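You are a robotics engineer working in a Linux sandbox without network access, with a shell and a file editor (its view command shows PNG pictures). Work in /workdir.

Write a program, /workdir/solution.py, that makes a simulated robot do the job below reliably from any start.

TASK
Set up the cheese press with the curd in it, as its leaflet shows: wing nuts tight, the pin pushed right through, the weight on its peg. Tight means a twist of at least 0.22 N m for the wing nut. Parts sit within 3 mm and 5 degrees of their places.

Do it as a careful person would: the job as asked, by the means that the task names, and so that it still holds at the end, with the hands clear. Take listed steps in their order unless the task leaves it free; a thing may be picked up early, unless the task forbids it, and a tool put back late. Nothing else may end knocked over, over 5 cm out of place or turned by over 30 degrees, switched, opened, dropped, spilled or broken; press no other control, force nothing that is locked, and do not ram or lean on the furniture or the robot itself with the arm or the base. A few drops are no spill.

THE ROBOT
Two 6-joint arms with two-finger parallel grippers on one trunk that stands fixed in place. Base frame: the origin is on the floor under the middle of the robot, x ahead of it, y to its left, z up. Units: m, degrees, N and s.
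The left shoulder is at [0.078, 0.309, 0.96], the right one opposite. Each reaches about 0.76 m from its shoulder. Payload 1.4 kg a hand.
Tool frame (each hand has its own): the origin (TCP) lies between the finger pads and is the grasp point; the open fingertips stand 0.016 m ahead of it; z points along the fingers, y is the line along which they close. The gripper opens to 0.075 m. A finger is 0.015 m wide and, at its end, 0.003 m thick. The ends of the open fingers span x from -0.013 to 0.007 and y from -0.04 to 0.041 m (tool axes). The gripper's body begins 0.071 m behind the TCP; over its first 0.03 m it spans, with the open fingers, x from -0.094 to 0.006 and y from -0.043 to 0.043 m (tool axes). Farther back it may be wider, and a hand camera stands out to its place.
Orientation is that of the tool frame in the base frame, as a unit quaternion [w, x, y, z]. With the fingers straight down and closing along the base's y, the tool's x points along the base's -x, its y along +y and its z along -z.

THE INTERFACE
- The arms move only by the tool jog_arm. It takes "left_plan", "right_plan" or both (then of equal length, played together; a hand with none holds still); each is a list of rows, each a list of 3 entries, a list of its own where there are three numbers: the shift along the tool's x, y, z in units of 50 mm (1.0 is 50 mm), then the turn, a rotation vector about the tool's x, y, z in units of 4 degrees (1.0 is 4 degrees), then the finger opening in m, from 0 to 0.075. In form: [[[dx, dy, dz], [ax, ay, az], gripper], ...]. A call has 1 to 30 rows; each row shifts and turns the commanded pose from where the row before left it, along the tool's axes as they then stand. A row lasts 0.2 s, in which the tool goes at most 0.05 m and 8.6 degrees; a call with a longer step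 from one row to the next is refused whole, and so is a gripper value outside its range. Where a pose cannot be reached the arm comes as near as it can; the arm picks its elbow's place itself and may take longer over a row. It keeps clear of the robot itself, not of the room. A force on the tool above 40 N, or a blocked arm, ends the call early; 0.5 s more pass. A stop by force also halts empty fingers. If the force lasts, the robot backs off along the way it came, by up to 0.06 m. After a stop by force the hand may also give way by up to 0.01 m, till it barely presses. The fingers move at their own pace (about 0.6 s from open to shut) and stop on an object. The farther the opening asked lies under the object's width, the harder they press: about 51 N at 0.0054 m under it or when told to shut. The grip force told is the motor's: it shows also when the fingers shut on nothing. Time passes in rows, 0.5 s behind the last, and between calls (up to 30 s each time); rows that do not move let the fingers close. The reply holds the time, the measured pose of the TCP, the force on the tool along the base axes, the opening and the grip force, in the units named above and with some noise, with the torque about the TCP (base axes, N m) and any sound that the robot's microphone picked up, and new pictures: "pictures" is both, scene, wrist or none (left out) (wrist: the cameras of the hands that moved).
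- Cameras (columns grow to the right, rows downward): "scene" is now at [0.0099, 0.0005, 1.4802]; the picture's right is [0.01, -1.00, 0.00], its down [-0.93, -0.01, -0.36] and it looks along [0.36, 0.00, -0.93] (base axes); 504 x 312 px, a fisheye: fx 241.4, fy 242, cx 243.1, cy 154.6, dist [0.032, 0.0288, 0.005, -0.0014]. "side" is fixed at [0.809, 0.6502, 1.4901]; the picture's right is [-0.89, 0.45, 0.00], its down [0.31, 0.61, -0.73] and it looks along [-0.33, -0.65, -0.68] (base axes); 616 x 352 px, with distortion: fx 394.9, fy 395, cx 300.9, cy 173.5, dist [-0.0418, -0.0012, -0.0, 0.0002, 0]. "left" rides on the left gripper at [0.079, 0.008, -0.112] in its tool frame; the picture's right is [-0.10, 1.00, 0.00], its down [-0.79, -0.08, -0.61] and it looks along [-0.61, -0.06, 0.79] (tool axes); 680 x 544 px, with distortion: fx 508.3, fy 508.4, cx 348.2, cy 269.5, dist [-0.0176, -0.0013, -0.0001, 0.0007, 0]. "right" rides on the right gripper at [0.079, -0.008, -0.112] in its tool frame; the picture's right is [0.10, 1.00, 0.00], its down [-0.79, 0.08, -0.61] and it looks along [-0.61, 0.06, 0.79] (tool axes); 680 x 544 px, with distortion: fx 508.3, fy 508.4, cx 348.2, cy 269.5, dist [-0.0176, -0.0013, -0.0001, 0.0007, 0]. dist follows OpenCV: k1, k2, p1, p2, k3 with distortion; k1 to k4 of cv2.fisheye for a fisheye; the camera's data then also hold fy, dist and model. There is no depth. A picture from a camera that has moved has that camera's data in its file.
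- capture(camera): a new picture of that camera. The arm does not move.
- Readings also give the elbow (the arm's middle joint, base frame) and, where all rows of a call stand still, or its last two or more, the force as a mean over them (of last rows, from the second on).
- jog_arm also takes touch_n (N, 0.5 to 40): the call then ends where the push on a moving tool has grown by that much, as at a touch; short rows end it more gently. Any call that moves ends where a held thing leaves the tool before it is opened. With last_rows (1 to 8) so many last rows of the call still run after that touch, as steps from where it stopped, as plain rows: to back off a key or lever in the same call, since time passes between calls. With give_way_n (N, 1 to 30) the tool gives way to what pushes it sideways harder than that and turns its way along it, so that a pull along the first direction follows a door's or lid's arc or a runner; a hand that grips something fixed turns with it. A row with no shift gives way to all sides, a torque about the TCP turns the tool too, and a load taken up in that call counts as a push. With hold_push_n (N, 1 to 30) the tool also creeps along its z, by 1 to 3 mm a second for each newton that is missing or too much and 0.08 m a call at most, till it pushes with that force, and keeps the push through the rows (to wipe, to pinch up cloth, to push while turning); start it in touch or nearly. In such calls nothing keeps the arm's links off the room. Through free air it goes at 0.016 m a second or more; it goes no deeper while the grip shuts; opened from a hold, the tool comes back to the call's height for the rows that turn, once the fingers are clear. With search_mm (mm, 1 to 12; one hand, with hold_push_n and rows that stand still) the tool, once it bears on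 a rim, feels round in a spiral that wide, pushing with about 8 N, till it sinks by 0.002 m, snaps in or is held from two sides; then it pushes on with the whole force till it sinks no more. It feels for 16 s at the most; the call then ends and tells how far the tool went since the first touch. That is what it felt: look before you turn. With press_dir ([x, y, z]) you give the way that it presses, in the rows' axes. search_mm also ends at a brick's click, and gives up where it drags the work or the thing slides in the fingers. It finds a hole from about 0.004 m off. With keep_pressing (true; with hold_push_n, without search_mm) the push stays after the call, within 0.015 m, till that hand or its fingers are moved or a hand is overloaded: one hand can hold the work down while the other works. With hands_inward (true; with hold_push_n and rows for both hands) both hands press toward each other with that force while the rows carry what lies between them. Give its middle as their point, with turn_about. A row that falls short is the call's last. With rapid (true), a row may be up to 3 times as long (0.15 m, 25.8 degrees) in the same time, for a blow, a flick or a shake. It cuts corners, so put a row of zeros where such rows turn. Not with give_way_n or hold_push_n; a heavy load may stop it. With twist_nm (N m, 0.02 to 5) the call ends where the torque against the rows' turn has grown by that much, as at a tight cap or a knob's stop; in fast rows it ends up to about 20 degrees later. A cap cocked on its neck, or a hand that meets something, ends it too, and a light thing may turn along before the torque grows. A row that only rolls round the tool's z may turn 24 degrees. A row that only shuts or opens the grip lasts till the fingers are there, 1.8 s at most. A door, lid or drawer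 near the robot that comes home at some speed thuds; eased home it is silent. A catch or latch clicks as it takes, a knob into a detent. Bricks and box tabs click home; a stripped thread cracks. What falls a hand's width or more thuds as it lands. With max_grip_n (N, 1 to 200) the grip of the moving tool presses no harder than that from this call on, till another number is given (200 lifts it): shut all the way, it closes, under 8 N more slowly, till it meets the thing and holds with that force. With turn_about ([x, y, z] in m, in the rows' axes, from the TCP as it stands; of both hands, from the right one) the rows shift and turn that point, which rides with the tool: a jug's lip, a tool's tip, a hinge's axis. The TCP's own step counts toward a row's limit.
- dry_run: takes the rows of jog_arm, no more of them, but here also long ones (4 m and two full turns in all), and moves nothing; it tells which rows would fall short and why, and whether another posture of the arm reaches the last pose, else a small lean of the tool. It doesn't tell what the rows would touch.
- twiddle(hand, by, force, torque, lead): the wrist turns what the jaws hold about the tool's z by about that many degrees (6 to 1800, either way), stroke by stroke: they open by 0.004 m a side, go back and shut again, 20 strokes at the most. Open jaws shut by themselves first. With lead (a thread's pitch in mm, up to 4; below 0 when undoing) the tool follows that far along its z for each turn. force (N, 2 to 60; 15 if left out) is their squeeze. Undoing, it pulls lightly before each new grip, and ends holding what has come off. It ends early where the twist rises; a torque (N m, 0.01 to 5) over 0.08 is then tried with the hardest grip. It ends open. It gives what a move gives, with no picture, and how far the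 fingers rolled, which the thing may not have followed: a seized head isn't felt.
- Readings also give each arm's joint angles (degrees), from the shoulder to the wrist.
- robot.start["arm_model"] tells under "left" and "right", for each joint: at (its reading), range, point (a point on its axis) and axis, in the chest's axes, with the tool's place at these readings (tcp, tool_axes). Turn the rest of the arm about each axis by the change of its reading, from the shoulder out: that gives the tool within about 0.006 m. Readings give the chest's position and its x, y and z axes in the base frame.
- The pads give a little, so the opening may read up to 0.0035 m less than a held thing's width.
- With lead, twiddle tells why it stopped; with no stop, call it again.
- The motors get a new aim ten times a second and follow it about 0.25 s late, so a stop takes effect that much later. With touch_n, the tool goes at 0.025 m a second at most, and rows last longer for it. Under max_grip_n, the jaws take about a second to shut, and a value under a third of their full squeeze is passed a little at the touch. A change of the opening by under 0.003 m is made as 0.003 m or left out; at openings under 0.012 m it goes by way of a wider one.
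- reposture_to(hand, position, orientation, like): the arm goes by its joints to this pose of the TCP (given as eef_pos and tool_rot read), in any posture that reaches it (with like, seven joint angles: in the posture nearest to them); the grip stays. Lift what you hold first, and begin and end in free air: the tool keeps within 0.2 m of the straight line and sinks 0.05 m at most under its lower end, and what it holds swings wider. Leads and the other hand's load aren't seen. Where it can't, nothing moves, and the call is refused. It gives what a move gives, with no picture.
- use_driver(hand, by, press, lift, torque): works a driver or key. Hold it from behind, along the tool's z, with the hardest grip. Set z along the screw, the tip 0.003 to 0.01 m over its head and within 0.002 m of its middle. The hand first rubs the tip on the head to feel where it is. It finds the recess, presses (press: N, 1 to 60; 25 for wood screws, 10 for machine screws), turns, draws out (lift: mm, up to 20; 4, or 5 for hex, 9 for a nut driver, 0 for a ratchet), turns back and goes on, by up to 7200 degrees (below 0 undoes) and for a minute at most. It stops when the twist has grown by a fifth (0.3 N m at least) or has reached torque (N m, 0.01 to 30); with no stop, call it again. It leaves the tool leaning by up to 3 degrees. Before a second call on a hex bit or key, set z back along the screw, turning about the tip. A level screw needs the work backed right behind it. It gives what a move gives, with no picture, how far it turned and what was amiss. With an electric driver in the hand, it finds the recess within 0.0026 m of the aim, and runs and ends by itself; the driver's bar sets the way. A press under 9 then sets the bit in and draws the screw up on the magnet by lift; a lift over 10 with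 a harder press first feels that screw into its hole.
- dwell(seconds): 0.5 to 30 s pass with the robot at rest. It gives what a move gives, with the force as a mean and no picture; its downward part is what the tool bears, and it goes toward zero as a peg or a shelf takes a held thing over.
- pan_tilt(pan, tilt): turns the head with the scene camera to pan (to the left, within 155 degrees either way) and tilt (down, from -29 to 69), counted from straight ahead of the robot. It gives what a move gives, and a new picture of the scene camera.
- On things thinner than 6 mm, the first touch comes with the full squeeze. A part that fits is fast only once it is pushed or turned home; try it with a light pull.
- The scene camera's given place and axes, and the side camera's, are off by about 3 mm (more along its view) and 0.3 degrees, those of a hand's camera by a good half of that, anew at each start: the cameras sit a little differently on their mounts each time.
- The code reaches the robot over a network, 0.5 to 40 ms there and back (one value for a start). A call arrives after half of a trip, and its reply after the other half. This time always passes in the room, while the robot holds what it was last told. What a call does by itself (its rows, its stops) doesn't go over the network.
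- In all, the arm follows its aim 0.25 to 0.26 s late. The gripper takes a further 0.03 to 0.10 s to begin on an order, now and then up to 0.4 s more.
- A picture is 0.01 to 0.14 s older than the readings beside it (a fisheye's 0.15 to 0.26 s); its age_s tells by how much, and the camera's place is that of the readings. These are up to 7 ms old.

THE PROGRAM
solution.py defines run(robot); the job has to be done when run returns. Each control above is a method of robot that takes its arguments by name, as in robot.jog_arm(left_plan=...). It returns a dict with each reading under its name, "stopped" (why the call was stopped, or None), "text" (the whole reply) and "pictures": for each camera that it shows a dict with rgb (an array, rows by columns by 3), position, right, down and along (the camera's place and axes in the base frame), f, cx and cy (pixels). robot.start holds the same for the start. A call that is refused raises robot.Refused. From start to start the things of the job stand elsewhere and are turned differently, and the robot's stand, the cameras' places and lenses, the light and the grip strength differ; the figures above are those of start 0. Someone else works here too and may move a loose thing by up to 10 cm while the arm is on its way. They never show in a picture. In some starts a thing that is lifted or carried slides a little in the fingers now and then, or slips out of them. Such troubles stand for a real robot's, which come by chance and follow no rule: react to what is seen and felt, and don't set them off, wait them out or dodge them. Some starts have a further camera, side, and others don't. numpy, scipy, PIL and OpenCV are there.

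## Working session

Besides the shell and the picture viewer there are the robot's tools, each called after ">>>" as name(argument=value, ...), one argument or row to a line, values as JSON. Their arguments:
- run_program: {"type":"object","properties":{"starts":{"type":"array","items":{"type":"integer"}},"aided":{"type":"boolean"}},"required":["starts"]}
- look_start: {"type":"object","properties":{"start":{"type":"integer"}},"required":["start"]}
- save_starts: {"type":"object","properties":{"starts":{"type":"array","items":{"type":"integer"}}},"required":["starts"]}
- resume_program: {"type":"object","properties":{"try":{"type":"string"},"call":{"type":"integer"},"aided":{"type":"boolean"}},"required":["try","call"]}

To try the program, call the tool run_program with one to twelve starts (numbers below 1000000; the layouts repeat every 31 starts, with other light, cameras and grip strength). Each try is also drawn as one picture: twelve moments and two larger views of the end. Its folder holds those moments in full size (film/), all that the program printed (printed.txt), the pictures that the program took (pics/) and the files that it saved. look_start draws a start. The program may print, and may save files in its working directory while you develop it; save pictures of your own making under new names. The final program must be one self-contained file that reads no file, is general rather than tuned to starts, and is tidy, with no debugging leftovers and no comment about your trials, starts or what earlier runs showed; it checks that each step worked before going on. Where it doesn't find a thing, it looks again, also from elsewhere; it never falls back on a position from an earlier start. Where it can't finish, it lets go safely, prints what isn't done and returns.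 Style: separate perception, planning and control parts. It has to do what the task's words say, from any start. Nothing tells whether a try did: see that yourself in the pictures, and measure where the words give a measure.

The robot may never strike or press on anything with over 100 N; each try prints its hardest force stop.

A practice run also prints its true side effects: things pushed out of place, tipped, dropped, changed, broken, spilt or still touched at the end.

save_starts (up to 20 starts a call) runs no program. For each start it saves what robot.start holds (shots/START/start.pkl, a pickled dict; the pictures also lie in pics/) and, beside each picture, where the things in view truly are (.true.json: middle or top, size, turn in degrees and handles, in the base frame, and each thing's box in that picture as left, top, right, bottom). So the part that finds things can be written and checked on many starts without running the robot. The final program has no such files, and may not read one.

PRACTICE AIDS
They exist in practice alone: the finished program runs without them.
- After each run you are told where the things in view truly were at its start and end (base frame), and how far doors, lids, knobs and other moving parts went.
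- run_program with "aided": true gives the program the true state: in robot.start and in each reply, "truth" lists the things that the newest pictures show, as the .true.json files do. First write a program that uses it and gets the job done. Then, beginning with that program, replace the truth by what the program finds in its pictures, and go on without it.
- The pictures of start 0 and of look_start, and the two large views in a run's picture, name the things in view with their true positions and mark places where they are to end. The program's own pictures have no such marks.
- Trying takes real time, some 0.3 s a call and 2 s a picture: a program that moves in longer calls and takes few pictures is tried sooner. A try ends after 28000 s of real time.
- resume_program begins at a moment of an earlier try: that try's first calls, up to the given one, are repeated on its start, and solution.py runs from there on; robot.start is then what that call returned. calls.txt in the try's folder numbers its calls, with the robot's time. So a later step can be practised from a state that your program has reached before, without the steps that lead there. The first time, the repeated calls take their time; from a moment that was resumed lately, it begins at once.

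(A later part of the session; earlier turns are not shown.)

```bash
cd /workdir && cat src/00_head.py src/10_parts.py src/15_chain.py src/20_frames.py
```

```text
"""Sets up the cheese press as its leaflet shows.

The file has five parts: geometry (shapes of the parts and of the robot), perception (where things
are), planning (how to take and place them), control (moving the arms) and the job itself.
Poses are 4x4 matrices; lengths are metres unless a table of sizes says millimetres.
"""
import itertools

import cv2
import numpy as np
from scipy.spatial import ConvexHull
from scipy.spatial.transform import Rotation

MM = 0.001
DEG = np.pi / 180
X, Y, Z = np.eye(3)
HANDS = ("left", "right")


class Trouble(Exception):
    """A step did not work out."""


def other_than(hand):
    return HANDS[hand == "left"]


# ======================================================================================
# Geometry
# ======================================================================================

def norm(v):
    return np.sqrt(np.sum(np.square(v), axis=-1))


def unit(v):
    return np.asarray(v) / np.maximum(norm(v), 1e-12)[..., None]


def rotation(vector):
    vector = np.asarray(vector, float)
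    return Rotation.from_rotvec(vector.reshape(-1, 3)).as_matrix().reshape(vector.shape + (3,))


def rotation_vector(matrix):
    return Rotation.from_matrix(matrix[..., :3, :3]).as_rotvec()


def pose_of(matrix=np.eye(3), place=(0, 0, 0)):
    matrix, place = np.asarray(matrix, float), np.asarray(place, float)
    out = np.zeros(np.broadcast_shapes(matrix.shape[:-2], place.shape[:-1]) + (4, 4))
    out[..., :3, :3], out[..., :3, 3], out[..., 3, 3] = matrix, place, 1
    return out


def shift(vector):
    return pose_of(place=vector)


def turn(vector, about=(0, 0, 0)):
    matrix, about = rotation(vector), np.asarray(about, float)
    return pose_of(matrix, about - (matrix @ about[..., None])[..., 0])


def inverse(pose):
    back = np.swapaxes(pose[..., :3, :3], -1, -2)
    return pose_of(back, -(back @ pose[..., :3, 3:])[..., 0])


def spin(pose, vectors):
    return vectors @ np.swapaxes(pose[..., :3, :3], -1, -2)


def carry(pose, points):
    points = np.asarray(points, float)
    return spin(pose, points) + (pose[..., None, :3, 3] if points.ndim > 1 else pose[..., :3, 3])


def angle_between(a, b):
    return np.arccos(np.clip(np.sum(unit(a) * unit(b), axis=-1), -1, 1))


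def align(a, b):
    """The least rotation vector that turns direction a into direction b."""
    return unit(np.cross(a, b)) * angle_between(a, b)[..., None]


def between(first, last, shares):
    """Poses on the straight way from one to another."""
    shares = np.asarray(shares)[:, None]
    turns = rotation(shares * rotation_vector(last @ inverse(first)))
    return pose_of(turns @ first[:3, :3], first[:3, 3] + shares * (last - first)[:3, 3])


def spaced(low, high, step):
    """Middles of the equal pieces, about step long, from low to high."""
    count = max(1, int(round(abs(high - low) / step)))
    return low + (high - low) * (np.arange(count) + 0.5) / count


def thinned(points, step):
    return points[np.unique(np.round(points / step), axis=0, return_index=True)[1]]


def grid(*axes):
    return np.array(list(itertools.product(*axes)), float)


class Hull:
    """A convex solid, given by its corners and the radius of its edges in millimetres."""

    def __init__(self, corners, stuff=None, soft=0.3):
        self.corners, self.stuff, self.soft = np.array(corners, float) * MM, stuff, soft * MM
        self.hull = ConvexHull(self.corners)
        self.planes = np.unique(self.hull.equations.round(7), axis=0)

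    def distance(self, points):
        beyond = points @ self.planes[:, :3].T + self.planes[:, 3]
        return beyond.max(axis=-1)

    def crossed(self, start, ray, grow):
        """Whether the stretches from start to start + ray pass through the solid."""
        room = grow - (start @ self.planes[:, :3].T + self.planes[:, 3])
        rate = ray @ self.planes[:, :3].T + 1e-12
        reach = room / rate
        return np.where(rate < 0, reach, 0).max(axis=1) < np.where(rate > 0, reach, 1).min(axis=1).clip(max=1)

    def edges(self, step):
        """Rows of point, tangent and the normals of the two faces that meet there."""
        hull, rows = self.hull, []
        for i, corners in enumerate(hull.simplices):
            for k, j in enumerate(hull.neighbors[i]):
                first, second = hull.equations[i, :3], hull.equations[j, :3]
                if i < j and first @ second < 0.999:
                    a, b = self.corners[np.delete(corners, k)]
                    rows += [[a + (b - a) * t, unit(b - a), first, second] for t in spaced(0, 1, step / norm(b - a))]
        return rows

    def stations(self, step):
        return []

    def skin(self, step):
        """Rows of point and normal, spread over the faces."""
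        rows = []
        for plane in self.planes:
            normal = plane[:3]
            face = self.corners[np.abs(self.corners @ normal + plane[3]) < 1e-6]
            u = unit(np.cross(normal, Z if abs(normal[2]) < 0.9 else X))
            v = np.cross(normal, u)
            flat = grid(*(spaced((face @ w).min(), (face @ w).max(), step) for w in (u, v)))
            points = flat @ [u, v] - plane[3] * normal
            rows += [[p, normal] for p in points[self.distance(points) < 1e-6]]
        return rows


class Tube:
    """A round solid with an optional bore, in millimetres, from low to high along its axis."""

    def __init__(self, diameter, low, high, stuff=None, bore=0, at=(0, 0, 0), axis=Z, soft=0.3):
        self.radius, self.bore, self.low, self.high = diameter / 2 * MM, bore / 2 * MM, low * MM, high * MM
        self.at, self.axis, self.stuff, self.soft = np.array(at, float) * MM, axis, stuff, soft * MM
        rim = self.spokes(self.radius, self.radius / 2) * self.radius
        self.corners = np.vstack([self.at + rim + axis * h for h in (self.low, self.high)])

    def spokes(self, radius, step):
        angles = spaced(0, 2 * np.pi, min(step / radius, 30 * DEG))[:, None]
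        return np.cos(angles) * np.roll(self.axis, 1) + np.sin(angles) * np.roll(self.axis, 2)

    def distance(self, points):
        points = points - self.at
        height = points @ self.axis
        out = np.sqrt(np.maximum(np.sum(points * points, axis=-1) - height * height, 0))
        across = np.maximum(out - self.radius, self.bore - out) if self.bore else out - self.radius
        along = np.maximum(self.low - height, height - self.high)
        return np.where((across > 0) & (along > 0), np.hypot(across, along), np.maximum(across, along))

    def crossed(self, start, ray, grow):
        start = start - self.at
        height, climb = start @ self.axis, ray @ self.axis + 1e-12
        ends = np.array([self.low - grow - height, self.high + grow - height]) / climb
        first, last = ends.min(axis=0).clip(min=0), ends.max(axis=0).clip(max=1)
        start, ray = start - height[:, None] * self.axis, ray - climb[:, None] * self.axis
        nearest = np.clip(-np.sum(start * ray, axis=1) / (np.sum(ray * ray, axis=1) + 1e-12), first, last)
        out = [norm(start + ray * t[:, None]) for t in (first, nearest, last)]
        hollow = np.maximum(out[0], out[2]) < self.bore - grow if self.bore else False
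        return (first < last) & (out[1] < self.radius + grow) & ~np.asarray(hollow)

    def circles(self, radius, facing, step):
        return [[self.at + spoke * radius + self.axis * height, np.cross(self.axis, spoke), self.axis * side,
                 spoke * facing]
                for height, side in ((self.low, -1), (self.high, 1)) for spoke in self.spokes(radius, step)]

    def edges(self, step):
        return self.circles(self.radius, 1, step) + (self.circles(self.bore, -1, step) if self.bore else [])

    def stations(self, step):
        """Rows of a point on the axis, the axis and the signed radius, for the two outlines."""
        return [np.r_[self.at + self.axis * h, self.axis, self.radius * side]
                for h in spaced(self.low + self.soft, self.high - self.soft, step) for side in (1, -1)]

    def skin(self, step):
        rows = [[self.at + spoke * radius + self.axis * h, spoke * facing]
                for radius, facing in ((self.radius, 1), (self.bore, -1)) if radius > step * (facing < 0)
                for h in spaced(self.low, self.high, step) for spoke in self.spokes(radius, step)]
        return rows + [[self.at + spoke * radius + self.axis * height, self.axis * side]
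                       for height, side in ((self.low, -1), (self.high, 1))
                       for radius in spaced(self.bore, self.radius, step) for spoke in self.spokes(radius, step)]


class Ball:
    """A ball, in millimetres."""

    WAYS = unit(grid([-1, 0, 1], [-1, 0, 1], [-1, 0, 1])[:13])

    def __init__(self, diameter, at, stuff=None):
        self.radius, self.at, self.stuff, self.soft = diameter / 2 * MM, np.array(at) * MM, stuff, 0
        self.corners = self.at + self.radius * np.vstack(both(self.WAYS))

    def distance(self, points):
        return norm(points - self.at) - self.radius

    def crossed(self, start, ray, grow):
        share = np.clip(np.sum((self.at - start) * ray, axis=1) / np.sum(ray * ray, axis=1), 0, 1)
        return self.distance(start + ray * share[:, None]) < grow

    def edges(self, step):
        return []

    def stations(self, step):
        return [np.r_[self.at, way, radius] for way in self.WAYS for radius in both(self.radius)]

    def skin(self, step):
        return []


def box(x, y, z, stuff=None, soft=0.3):
    return Hull(grid(x, y, z), stuff, soft)


def both(half):
    return -half, half


class Shape:
    """Solids and the holes through them, with the edges and surface points that pictures show.

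    Marks are small spots of another stuff that tell which way round the shape lies. A shiny shape
    has its stuff's colour only where it faces up.
    """

    def __init__(self, solids, holes=(), step=4, marks=(), shiny=False):
        self.solids, self.shiny, self.step, step = solids, shiny, step * MM, step * MM
        self.marks = [(np.array(point) * MM, stuff) for point, stuff in marks]
        self.corners = np.vstack([s.corners for s in solids])
        self.bounds = np.array([self.corners.min(axis=0), self.corners.max(axis=0)])
        self.middle = self.bounds.mean(axis=0)
        self.reach = norm(self.corners - self.middle).max()
        edges = [(row, s.soft) for s in solids for row in s.edges(step)]
        edges += [(row[:3] + row[2:3], 0) for hole in holes for row in hole.circles(hole.radius, -1, step / 2)]
        rows, softs = np.array([row for row, _ in edges]), np.array([soft for _, soft in edges])
        bare = self.distance(rows[:, 0] + 0.3 * MM * (rows[:, 2] + rows[:, 3])) > -0.1 * MM
        self.edges, self.softs = rows[bare], softs[bare]
        self.stations = np.array([row for s in solids for row in s.stations(step)]).reshape(-1, 7)
        skin = [(row, s.stuff) for s in solids for row in s.skin(1.5 * step)]
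        rows, stuffs = np.array([row for row, _ in skin]), np.array([stuff for _, stuff in skin])
        bare = self.distance(rows[:, 0] + MM * rows[:, 1]) > 0.5 * MM
        for hole in holes:
            bare &= hole.distance(rows[:, 0]) > MM
        self.skin, self.stuff = rows[bare], solids[0].stuff
        self.tinted = self.skin[stuffs[bare] == self.stuff]
        self.points = np.vstack([self.edges[:, 0], self.skin[:, 0]])
        self.sparse = thinned(self.points, 12 * MM)

    def distance(self, points):
        return np.min([s.distance(points) for s in self.solids], axis=0)

    def crossed(self, start, ray, grow):
        t = np.clip(np.sum((self.middle - start) * ray, axis=1) / np.sum(ray * ray, axis=1), 0, 1)
        near = norm(start + ray * t[:, None] - self.middle) < self.reach + grow
        if near.any():
            near[near] = np.any([s.crossed(start[near], ray[near], grow) for s in self.solids], axis=0)
        return near


# ---- The parts. Sizes in millimetres; z is up as a part sits in the press. ----

TABLE_TOP = 0.74
DECK = 28
PRESS_AXIS = -36
ROD_SPAN = 88
RODS = (PRESS_AXIS - ROD_SPAN, PRESS_AXIS + ROD_SPAN)
ROD_TOP = 155
STUDS = grid(both(38.9), both(38.9)) + (PRESS_AXIS, 0)
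PIVOT = (-35, 50.4)
LEVER_HOLE = (-103, 11)
LEVER_PEG = 97
BRIDGE_TOP = DECK + 92 + 16
THREAD = 7
PITCH = 1.25


def wing(side):
    outline = ((7, 2.8), (10.4, 2.8), (18.2, 13.3), (16.7, 17.8), (11.4, 17.1), (7, 10))
    return Hull([(side * x, y, z) for x, z in outline for y in both(1.7)], "brass", soft=1)


SHAPES = {
    "board": Shape([box(both(160), both(130), (0, 10), "green", soft=2)], step=10),
    "holder": Shape([box(both(14), both(14), (0, 16), "pale")], [Tube(15, 0, 16)], step=3),
    "base": Shape([box(both(150), both(65), (0, DECK), "pale", soft=3)]
                  + [Tube(8, DECK, ROD_TOP, at=(x, 0, 0), soft=1) for x in RODS]
                  + [Ball(8.2, (x, y, DECK + 2.8)) for x, y in STUDS], step=5,
                  marks=[((x, y, DECK + 4), "red") for x, y in STUDS] + [((x, 0, ROD_TOP - 5), "grey") for x in RODS]),
    "dish": Shape([Tube(100, 0, 18, "grey", bore=95), Tube(95, 0, 4, "grey"), Tube(73, 4, 8, "grey", bore=69)],
                  step=6),
    "mould": Shape([Tube(67, 0, 52, "grey", bore=59.8), Tube(60, 0, 3, "grey")], step=5),
    "curd": Shape([Tube(54, 0, 40, "grey", soft=3)]),
    "follower": Shape([Tube(58, 0, 12, "red", soft=0.8), Tube(28, 12, 26, "red", soft=0.8)]),
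    "pillar": Shape([Tube(25.7, 0, 92, "red", bore=9.2)], step=3),
    "bridge": Shape([box(both(104), both(19), (0, 16), "pale")]
                    + [box((PIVOT[0] - 11, PIVOT[0] + 11), (7.6 * s, 15.5 * s), (16, 61), "pale") for s in (1, -1)],
                    [Tube(d, 0, 16, at=(x, 0, 0)) for x, d in ((-ROD_SPAN, 9), (0, 14.8), (ROD_SPAN, 9))]
                    + [Tube(6.4, *ends, at=(PIVOT[0], 0, PIVOT[1]), axis=Y) for ends in ((-15.5, -7.6), (7.6, 15.5))]),
    "nut": Shape([Tube(16.9, 0, 11, "brass", bore=8.4), wing(1), wing(-1)], step=2),
    "plunger": Shape([Tube(13.8, 0, 45, "grey"), Tube(22, 45, 54.8, "grey"), Tube(16, 54.8, 58, "grey")], step=2.5,
                     shiny=True),
    "lever": Shape([box(both(115), both(7), (0, 22), "red"), Tube(8, 22, 38, at=(LEVER_PEG, 0, 0))],
                   [Tube(6.4, -7, 7, at=(LEVER_HOLE[0], 0, LEVER_HOLE[1]), axis=Y)],
                   marks=[((LEVER_PEG, 0, 37), "grey")]),
    "pin": Shape([Hull([(9.3 * np.cos(a), 9.3 * np.sin(a), z) for a in np.arange(6) * 60 * DEG for z in (0, 18)],
                       "brass"), Tube(6, -37, 0, "brass")], step=2.5),
    "weight": Shape([Tube(44, 0, 28, "dark", bore=9.2, soft=0.8)], step=3),
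}

LEAFLET = Hull([(x, y, z) for x, z in ((-3, 0), (80, 280), (220, 0)) for y in both(230)])

COUNTS = {"base": 1, "dish": 1, "mould": 1, "curd": 1, "lever": 1, "bridge": 1, "follower": 1, "pillar": 2,
          "weight": 1, "pin": 1, "nut": 2, "holder": 1, "plunger": 1}
FLAT = ("board", "base", "holder")
ROUND = ("dish", "mould", "curd", "follower", "pillar", "plunger", "weight")
EITHER_END = ("curd", "pillar", "weight")

# The ways in which a part can lie, the usual one first: its own direction that then points down.
RESTS = {"dish": [-Z, Z], "mould": [-Z, X, Z], "curd": [-Z, X], "follower": [-Z, Z, X + Z], "pillar": [-Z, X],
         "bridge": [-Z, Y, -Y], "nut": [-Z, Y, Y - Z, Z], "plunger": [-Z, X - 0.08 * Z, Z], "lever": [-Z, Y, -Y],
         "pin": [Y, Z], "weight": [-Z, X], "board": [-Z], "base": [-Z], "holder": [-Z]}


def squashed_curd(width):
    """The curd's shape between fingers that close along its y."""
    rim = Tube(54, 0, 40).spokes(27, 6) * [27.5, np.clip(width / 2 / MM, 20, 27), 0]
    return Shape([Hull(np.vstack([rim + Z * 2, rim + Z * 40]), "grey", 3)])


def symmetries(kind):
    """The turns that leave a part looking the same."""
    count = 24 if kind in ROUND else {"pin": 6, "holder": 4, "nut": 2, "board": 2}.get(kind, 1)
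    turns = turn(Z * np.linspace(0, 2 * np.pi, count, endpoint=False)[:, None])
    return np.vstack([turns, turns @ turn(X * np.pi, SHAPES[kind].middle)]) if kind in EITHER_END else turns


def resting(kind, down):
    """The part's pose with that direction down, its middle over the origin and its foot at height nought."""
    shape = SHAPES[kind]
    pose = turn(align(down, -Z) if down[2] < 1 or down[0] else X * np.pi) @ shift(-shape.middle)
    return shift(-Z * carry(pose, shape.corners)[:, 2].min()) @ pose


# ---- The hand, in its tool frame. ----

WIDE_OPEN = 0.075
FINGERTIP = 0.016


def finger(side):
    """A finger whose pad lies in the plane y = 0."""
    cuts = ((16, -3, 0, 2.5), (-14, -31, 0.5, 6.5), (-58, -80, 2.5, 24.6))
    rings = [grid((back, 7.5), (side * inner, side * outer), [z]) for z, back, inner, outer in cuts]
    return Shape([Hull(np.vstack(pair)) for pair in zip(rings, rings[1:])], step=5)


FINGERS = {side: finger(side) for side in (1, -1)}
PALM = Shape([box((-95, 7), both(43), (-86, -58)), Tube(58, -185, -86, at=(-44, 0, 0)),
              box((-15, 70), both(12), (-116, -104)), box((61, 97), both(26), (-128, -91))], step=8)


def hand_bodies(tool, gap):
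    return [(PALM, tool)] + [(FINGERS[side], tool @ shift(Y * side * gap / 2)) for side in FINGERS]


def tool_axes(yaw, pitch, lean=0):
    """Fingers down, then leaned to the left, swung ahead by pitch and turned about the vertical."""
    yaw, pitch, lean = (np.asarray(angle, float)[..., None] for angle in (yaw, pitch, lean))
    return rotation(yaw * Z) @ rotation(-pitch * Y) @ rotation(lean * X) @ np.diag([-1.0, 1, -1])


class Chain:
    """Kinematics of one arm: a swivel, three parallel joints, a sideways joint and a roll.

    stand tells how the whole arm is displaced from where the robot reckons it to be.
    """

    JOINTS = [0, 1, 3, 4, 5, 6]

    def __init__(self, start, hand, stand=pose_of):
        self.stand = stand
        model, chest = start["arm_model"][hand], np.array(start["chest position"])
        self.rest = np.array(model["at"])[self.JOINTS] * DEG
        self.limits = np.array(model["range"])[self.JOINTS] * DEG
        self.points = np.array(model["point"])[self.JOINTS] + chest
        self.axes = unit(np.array(model["axis"])[self.JOINTS])
        self.rest_pose = pose_of(Rotation.from_matrix(np.array(model["tool_axes"]).T).as_matrix(), model["tcp"] + chest)
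        self.foot = self.points[0]
        wrist = self.points[4] + self.axes[4] * ((self.points[5] - self.points[4]) @ self.axes[4])
        self.wrist_in_tool = carry(inverse(self.rest_pose), wrist)
        self.outward = np.cross(self.axes[1], Z)
        self.bends = np.array([self.flat(p, self.outward) for p in (*self.points[1:4], wrist)])

    def flat(self, point, outward):
        """A point of the arm's plane as a complex number: outward + i * up."""
        return np.sum((point - self.foot) * outward, axis=-1) + 1j * point[..., 2]

    def links(self, joints):
        """How each link has moved from its rest pose."""
        moves = turn(self.axes * (joints - self.rest)[..., None], self.points)
        moves[..., 0, :, :] = self.stand() @ moves[..., 0, :, :]
        for i in range(1, 6):
            moves[..., i, :, :] = moves[..., i - 1, :, :] @ moves[..., i, :, :]
        return moves

    def tool(self, joints):
        return self.links(joints)[..., 5, :, :] @ self.rest_pose

    def screws(self, joints):
        """Columns of the tool's twist (shift at the origin, turn) for each joint."""
        links = self.links(joints)
        axes, points = (links[:, :3, :3] @ self.axes[..., None])[..., 0], carry(links, self.points[:, None])[:, 0]
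        return np.hstack([np.cross(points, axes), axes]).T

    def solve(self, poses):
        """Joint angles for tool poses, elbow up; NaN where out of reach. Limits are not applied."""
        def signed(a, b, axis):
            return np.arctan2(np.sum(np.cross(a, b) * axis, axis=-1), np.sum(a * b, axis=-1))

        poses = inverse(self.stand()) @ poses
        wrist = carry(poses, self.wrist_in_tool)
        outward = unit((wrist - self.foot) * [1, 1, 0])
        swivel = signed(self.outward, outward, self.axes[0])
        left = rotation(-swivel[..., None] * self.axes[0]) @ poses[..., :3, :3] @ self.rest_pose[:3, :3].T
        roll_axis, pitch_axis, side_axis = left @ self.axes[5], self.axes[3], self.axes[4]
        side = angle_between(roll_axis, pitch_axis) - angle_between(self.axes[5], pitch_axis)
        side = side * np.sign(np.cross(pitch_axis, self.axes[5]) @ side_axis)
        sideways = rotation(side[..., None] * side_axis)
        pitch = signed(np.cross(pitch_axis, sideways @ self.axes[5]), np.cross(pitch_axis, roll_axis), pitch_axis)
        rolled = np.swapaxes(rotation(pitch[..., None] * pitch_axis) @ sideways, -1, -2) @ left
        roll = signed(side_axis, rolled @ side_axis, self.axes[5])
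        upper, fore, last = np.diff(self.bends)
        span = self.flat(wrist, outward) - last * np.exp(-1j * pitch) - self.bends[0]
        cosine = (abs(upper) ** 2 + abs(span) ** 2 - abs(fore) ** 2) / (2 * abs(upper) * abs(span))
        elbow = abs(upper) * np.exp(1j * (np.angle(span) + np.arccos(np.clip(cosine, -1, 1))))
        first, second = np.angle(upper / elbow), np.angle(fore / (span - elbow))
        joints = self.rest + np.stack([swivel, first, second - first, pitch - second, side, roll], axis=-1)
        joints = (joints + np.pi) % (2 * np.pi) - np.pi
        return np.where((np.abs(cosine) < 1)[..., None], joints, np.nan)

    def balls(self, joints):
        """Centres and radii of balls that cover the forearm and the wrist."""
        elbow, pitch = self.points[2:4]
        wrist = carry(self.rest_pose, self.wrist_in_tool)
        cover = [(2, elbow + (pitch - elbow) * t, 0.045) for t in np.linspace(0, 1, 6)]
        cover += [(3, wrist + self.axes[4] * 0.06, 0.045), (3, (wrist + pitch) / 2 + self.axes[4] * 0.04, 0.04)]
        links = self.links(joints)
        centres = [carry(links[..., link, :, :], centre) for link, centre, _ in cover]
        return np.stack(centres, axis=-2), np.array([radius for _, _, radius in cover])

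    def knots(self, joints):
        """Points along the arm from the elbow to the fingers, and its camera."""
        on_hand = np.array([[0, 0, 0], [-0.044, 0, -0.08], [-0.044, 0, -0.13], [0.075, 0, -0.11]])
        return np.concatenate([self.balls(joints)[0], carry(self.tool(joints), on_hand)], axis=-2)

    def spare(self, joints):
        """The least angle left to a joint's end; the elbow stays bent."""
        room = np.minimum(joints - self.limits[:, 0], self.limits[:, 1] - joints).min(axis=-1)
        return np.nan_to_num(np.minimum(room, joints[..., 2] - 24 * DEG), nan=-np.pi)


# ======================================================================================
# Perception
# ======================================================================================

def spread_of(shift_mm, turn_deg):
    return np.r_[np.broadcast_to(shift_mm, 3) * MM, np.broadcast_to(turn_deg, 3) * DEG]


class Error:
    """Small unknown corrections, and how large they are expected to be."""

    def __init__(self, spread):
        self.spread, self.value = np.array(spread, float), np.zeros(len(spread))


class Frame:
    """A pose in a parent's axes, known up to an error about a pivot.

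    The parent is None (the room), another Frame, a Posture, or the name of the hand that holds it.
    """

    def __init__(self, guess, spread, parent=None, pivot=(0, 0, 0)):
        self.assume(guess, spread, parent, pivot)

    def assume(self, guess, spread, parent=None, pivot=(0, 0, 0)):
        self.guess, self.error, self.parent, self.pivot = guess, Error(spread), parent, np.array(pivot, float)

    def recentre(self):
        """Takes the present pose as the guess for further fits."""
        self.assume(self.local(), self.error.spread, self.parent, self.pivot)

    def local(self):
        return self.stepped(self.error.value)

    def stepped(self, steps):
        return shift(steps[..., :3]) @ turn(steps[..., 3:], carry(self.guess, self.pivot)) @ self.guess

    def carrier(self, postures):
        return postures[self.parent] if self.parent in HANDS else self.parent

    def pose(self, postures=None):
        parent = self.carrier(postures)
        return parent.pose(postures) @ self.local() if parent else self.local()

    def levers(self, postures):
        """For each error on the way to the room, the twist that it gives this frame."""
        parent = self.carrier(postures)
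        axes = parent.pose(postures)[:3, :3] if parent else np.eye(3)
        pivot = carry(self.pose(postures), self.pivot)
        own = np.block([[axes, np.cross(pivot, axes.T).T], [np.zeros((3, 3)), axes]])
        return [(self.error, own)] + (parent.levers(postures) if parent else [])


class Thing(Frame):
    def __init__(self, kind, guess, spread, parent=None):
        self.kind, self.shape = kind, SHAPES[kind]
        super().__init__(guess, spread, parent, self.shape.middle)

    def assume(self, guess, spread, parent=None, pivot=None):
        self.shape = self.shape if parent in HANDS else SHAPES[self.kind]
        super().assume(guess, spread, parent, self.shape.middle if pivot is None else pivot)

    def middle(self, postures=None):
        return carry(self.pose(postures), self.shape.middle)


class Limb:
    """How an arm's true joint angles, its stand and its camera's mount differ from what is read.

    The readings are about right for the fingertips at a usual working place, so a joint's offset
    turns the hand there without shifting it.
    """

    PLAY = np.array([0.15, 0.05, 0, 0.03, 0.1, 0.1]) * DEG
    SAG = np.array([0, 0.13, 0, 0.16, 0.16, 0]) * DEG
    SLACK = np.array([0, 0, 0, 0.12, 0.2, 0]) * DEG

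    def __init__(self, start, hand):
        self.hand, self.side = hand, 1 if hand == "left" else -1
        self.reckoned, self.chain = Chain(start, hand), Chain(start, hand, self.stand)
        usual = np.array([0.4, 0.3 * self.side, 0.9])
        screws = self.reckoned.screws(self.reckoned.solve(pose_of(tool_axes(0, 0), usual)))
        self.drift = screws[:3] + np.cross(screws[3:].T, usual).T
        self.offsets = Error(np.array([0.6, 0.8, 1.5, 3, 2, 2]) * DEG)
        lean = turn(np.array([0.16 * self.side, -0.63, 0]) * DEG, self.reckoned.foot)
        self.footing = Frame(lean, spread_of(3, [0.4, 0.4, 0.01]), pivot=usual)
        mount = inverse(read_tool(start, hand)) @ read_camera(start["pictures"][hand])
        self.camera = Frame(mount, spread_of(1.7, 0.17), hand)

    def errors(self):
        return [self.offsets, self.footing.error, self.camera.error]

    def stand(self):
        return shift(-self.drift @ self.offsets.value) @ self.footing.local()

    def bend(self, joints, heading):
        """True minus read angles: fixed offsets, gear play behind the last motion, and sag."""
        centre = carry(self.chain.tool(joints), [-0.04, 0, -0.14])
        load = self.chain.screws(joints).T @ np.r_[-12 * Z, np.cross(centre, -12 * Z)]
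        return self.offsets.value - self.PLAY * heading + self.SAG * load + self.SLACK * np.tanh(load / 0.08)


class Posture:
    """An arm as it stood at one reading."""

    def __init__(self, limb, joints, heading, gap):
        self.limb, self.read, self.gap = limb, joints, gap
        self.strain = limb.bend(joints, heading) - limb.offsets.value
        self.error = Error(np.array([0.1, 0.06, 0.06, 0.17, 0.17, 0.17]) * DEG)
        self.known = None, None

    def joints(self):
        return self.read + self.strain + self.limb.offsets.value + self.error.value

    def pose(self, postures=None):
        state = np.r_[self.joints(), self.limb.footing.error.value]
        if not np.array_equal(state, self.known[0]):
            self.known = state, self.limb.chain.tool(self.joints())
        return self.known[1]

    def levers(self, postures):
        screws = self.limb.chain.screws(self.joints())
        unshifted = screws - np.vstack([self.limb.drift, np.zeros((3, 6))])
        return [(self.error, screws), (self.limb.offsets, unshifted)] + self.limb.footing.levers(postures)

    def bodies(self):
        return hand_bodies(self.pose(), self.gap)


def read_tool(reading, hand):
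    w, x, y, z = reading[hand + "_tool_rot"]
    return pose_of(Rotation.from_quat([x, y, z, w]).as_matrix(), reading[hand + "_eef_pos"])


def read_camera(picture):
    axes = np.array([picture["right"], picture["down"], picture["along"]]).T
    return pose_of(Rotation.from_matrix(axes).as_matrix(), picture["position"])
```

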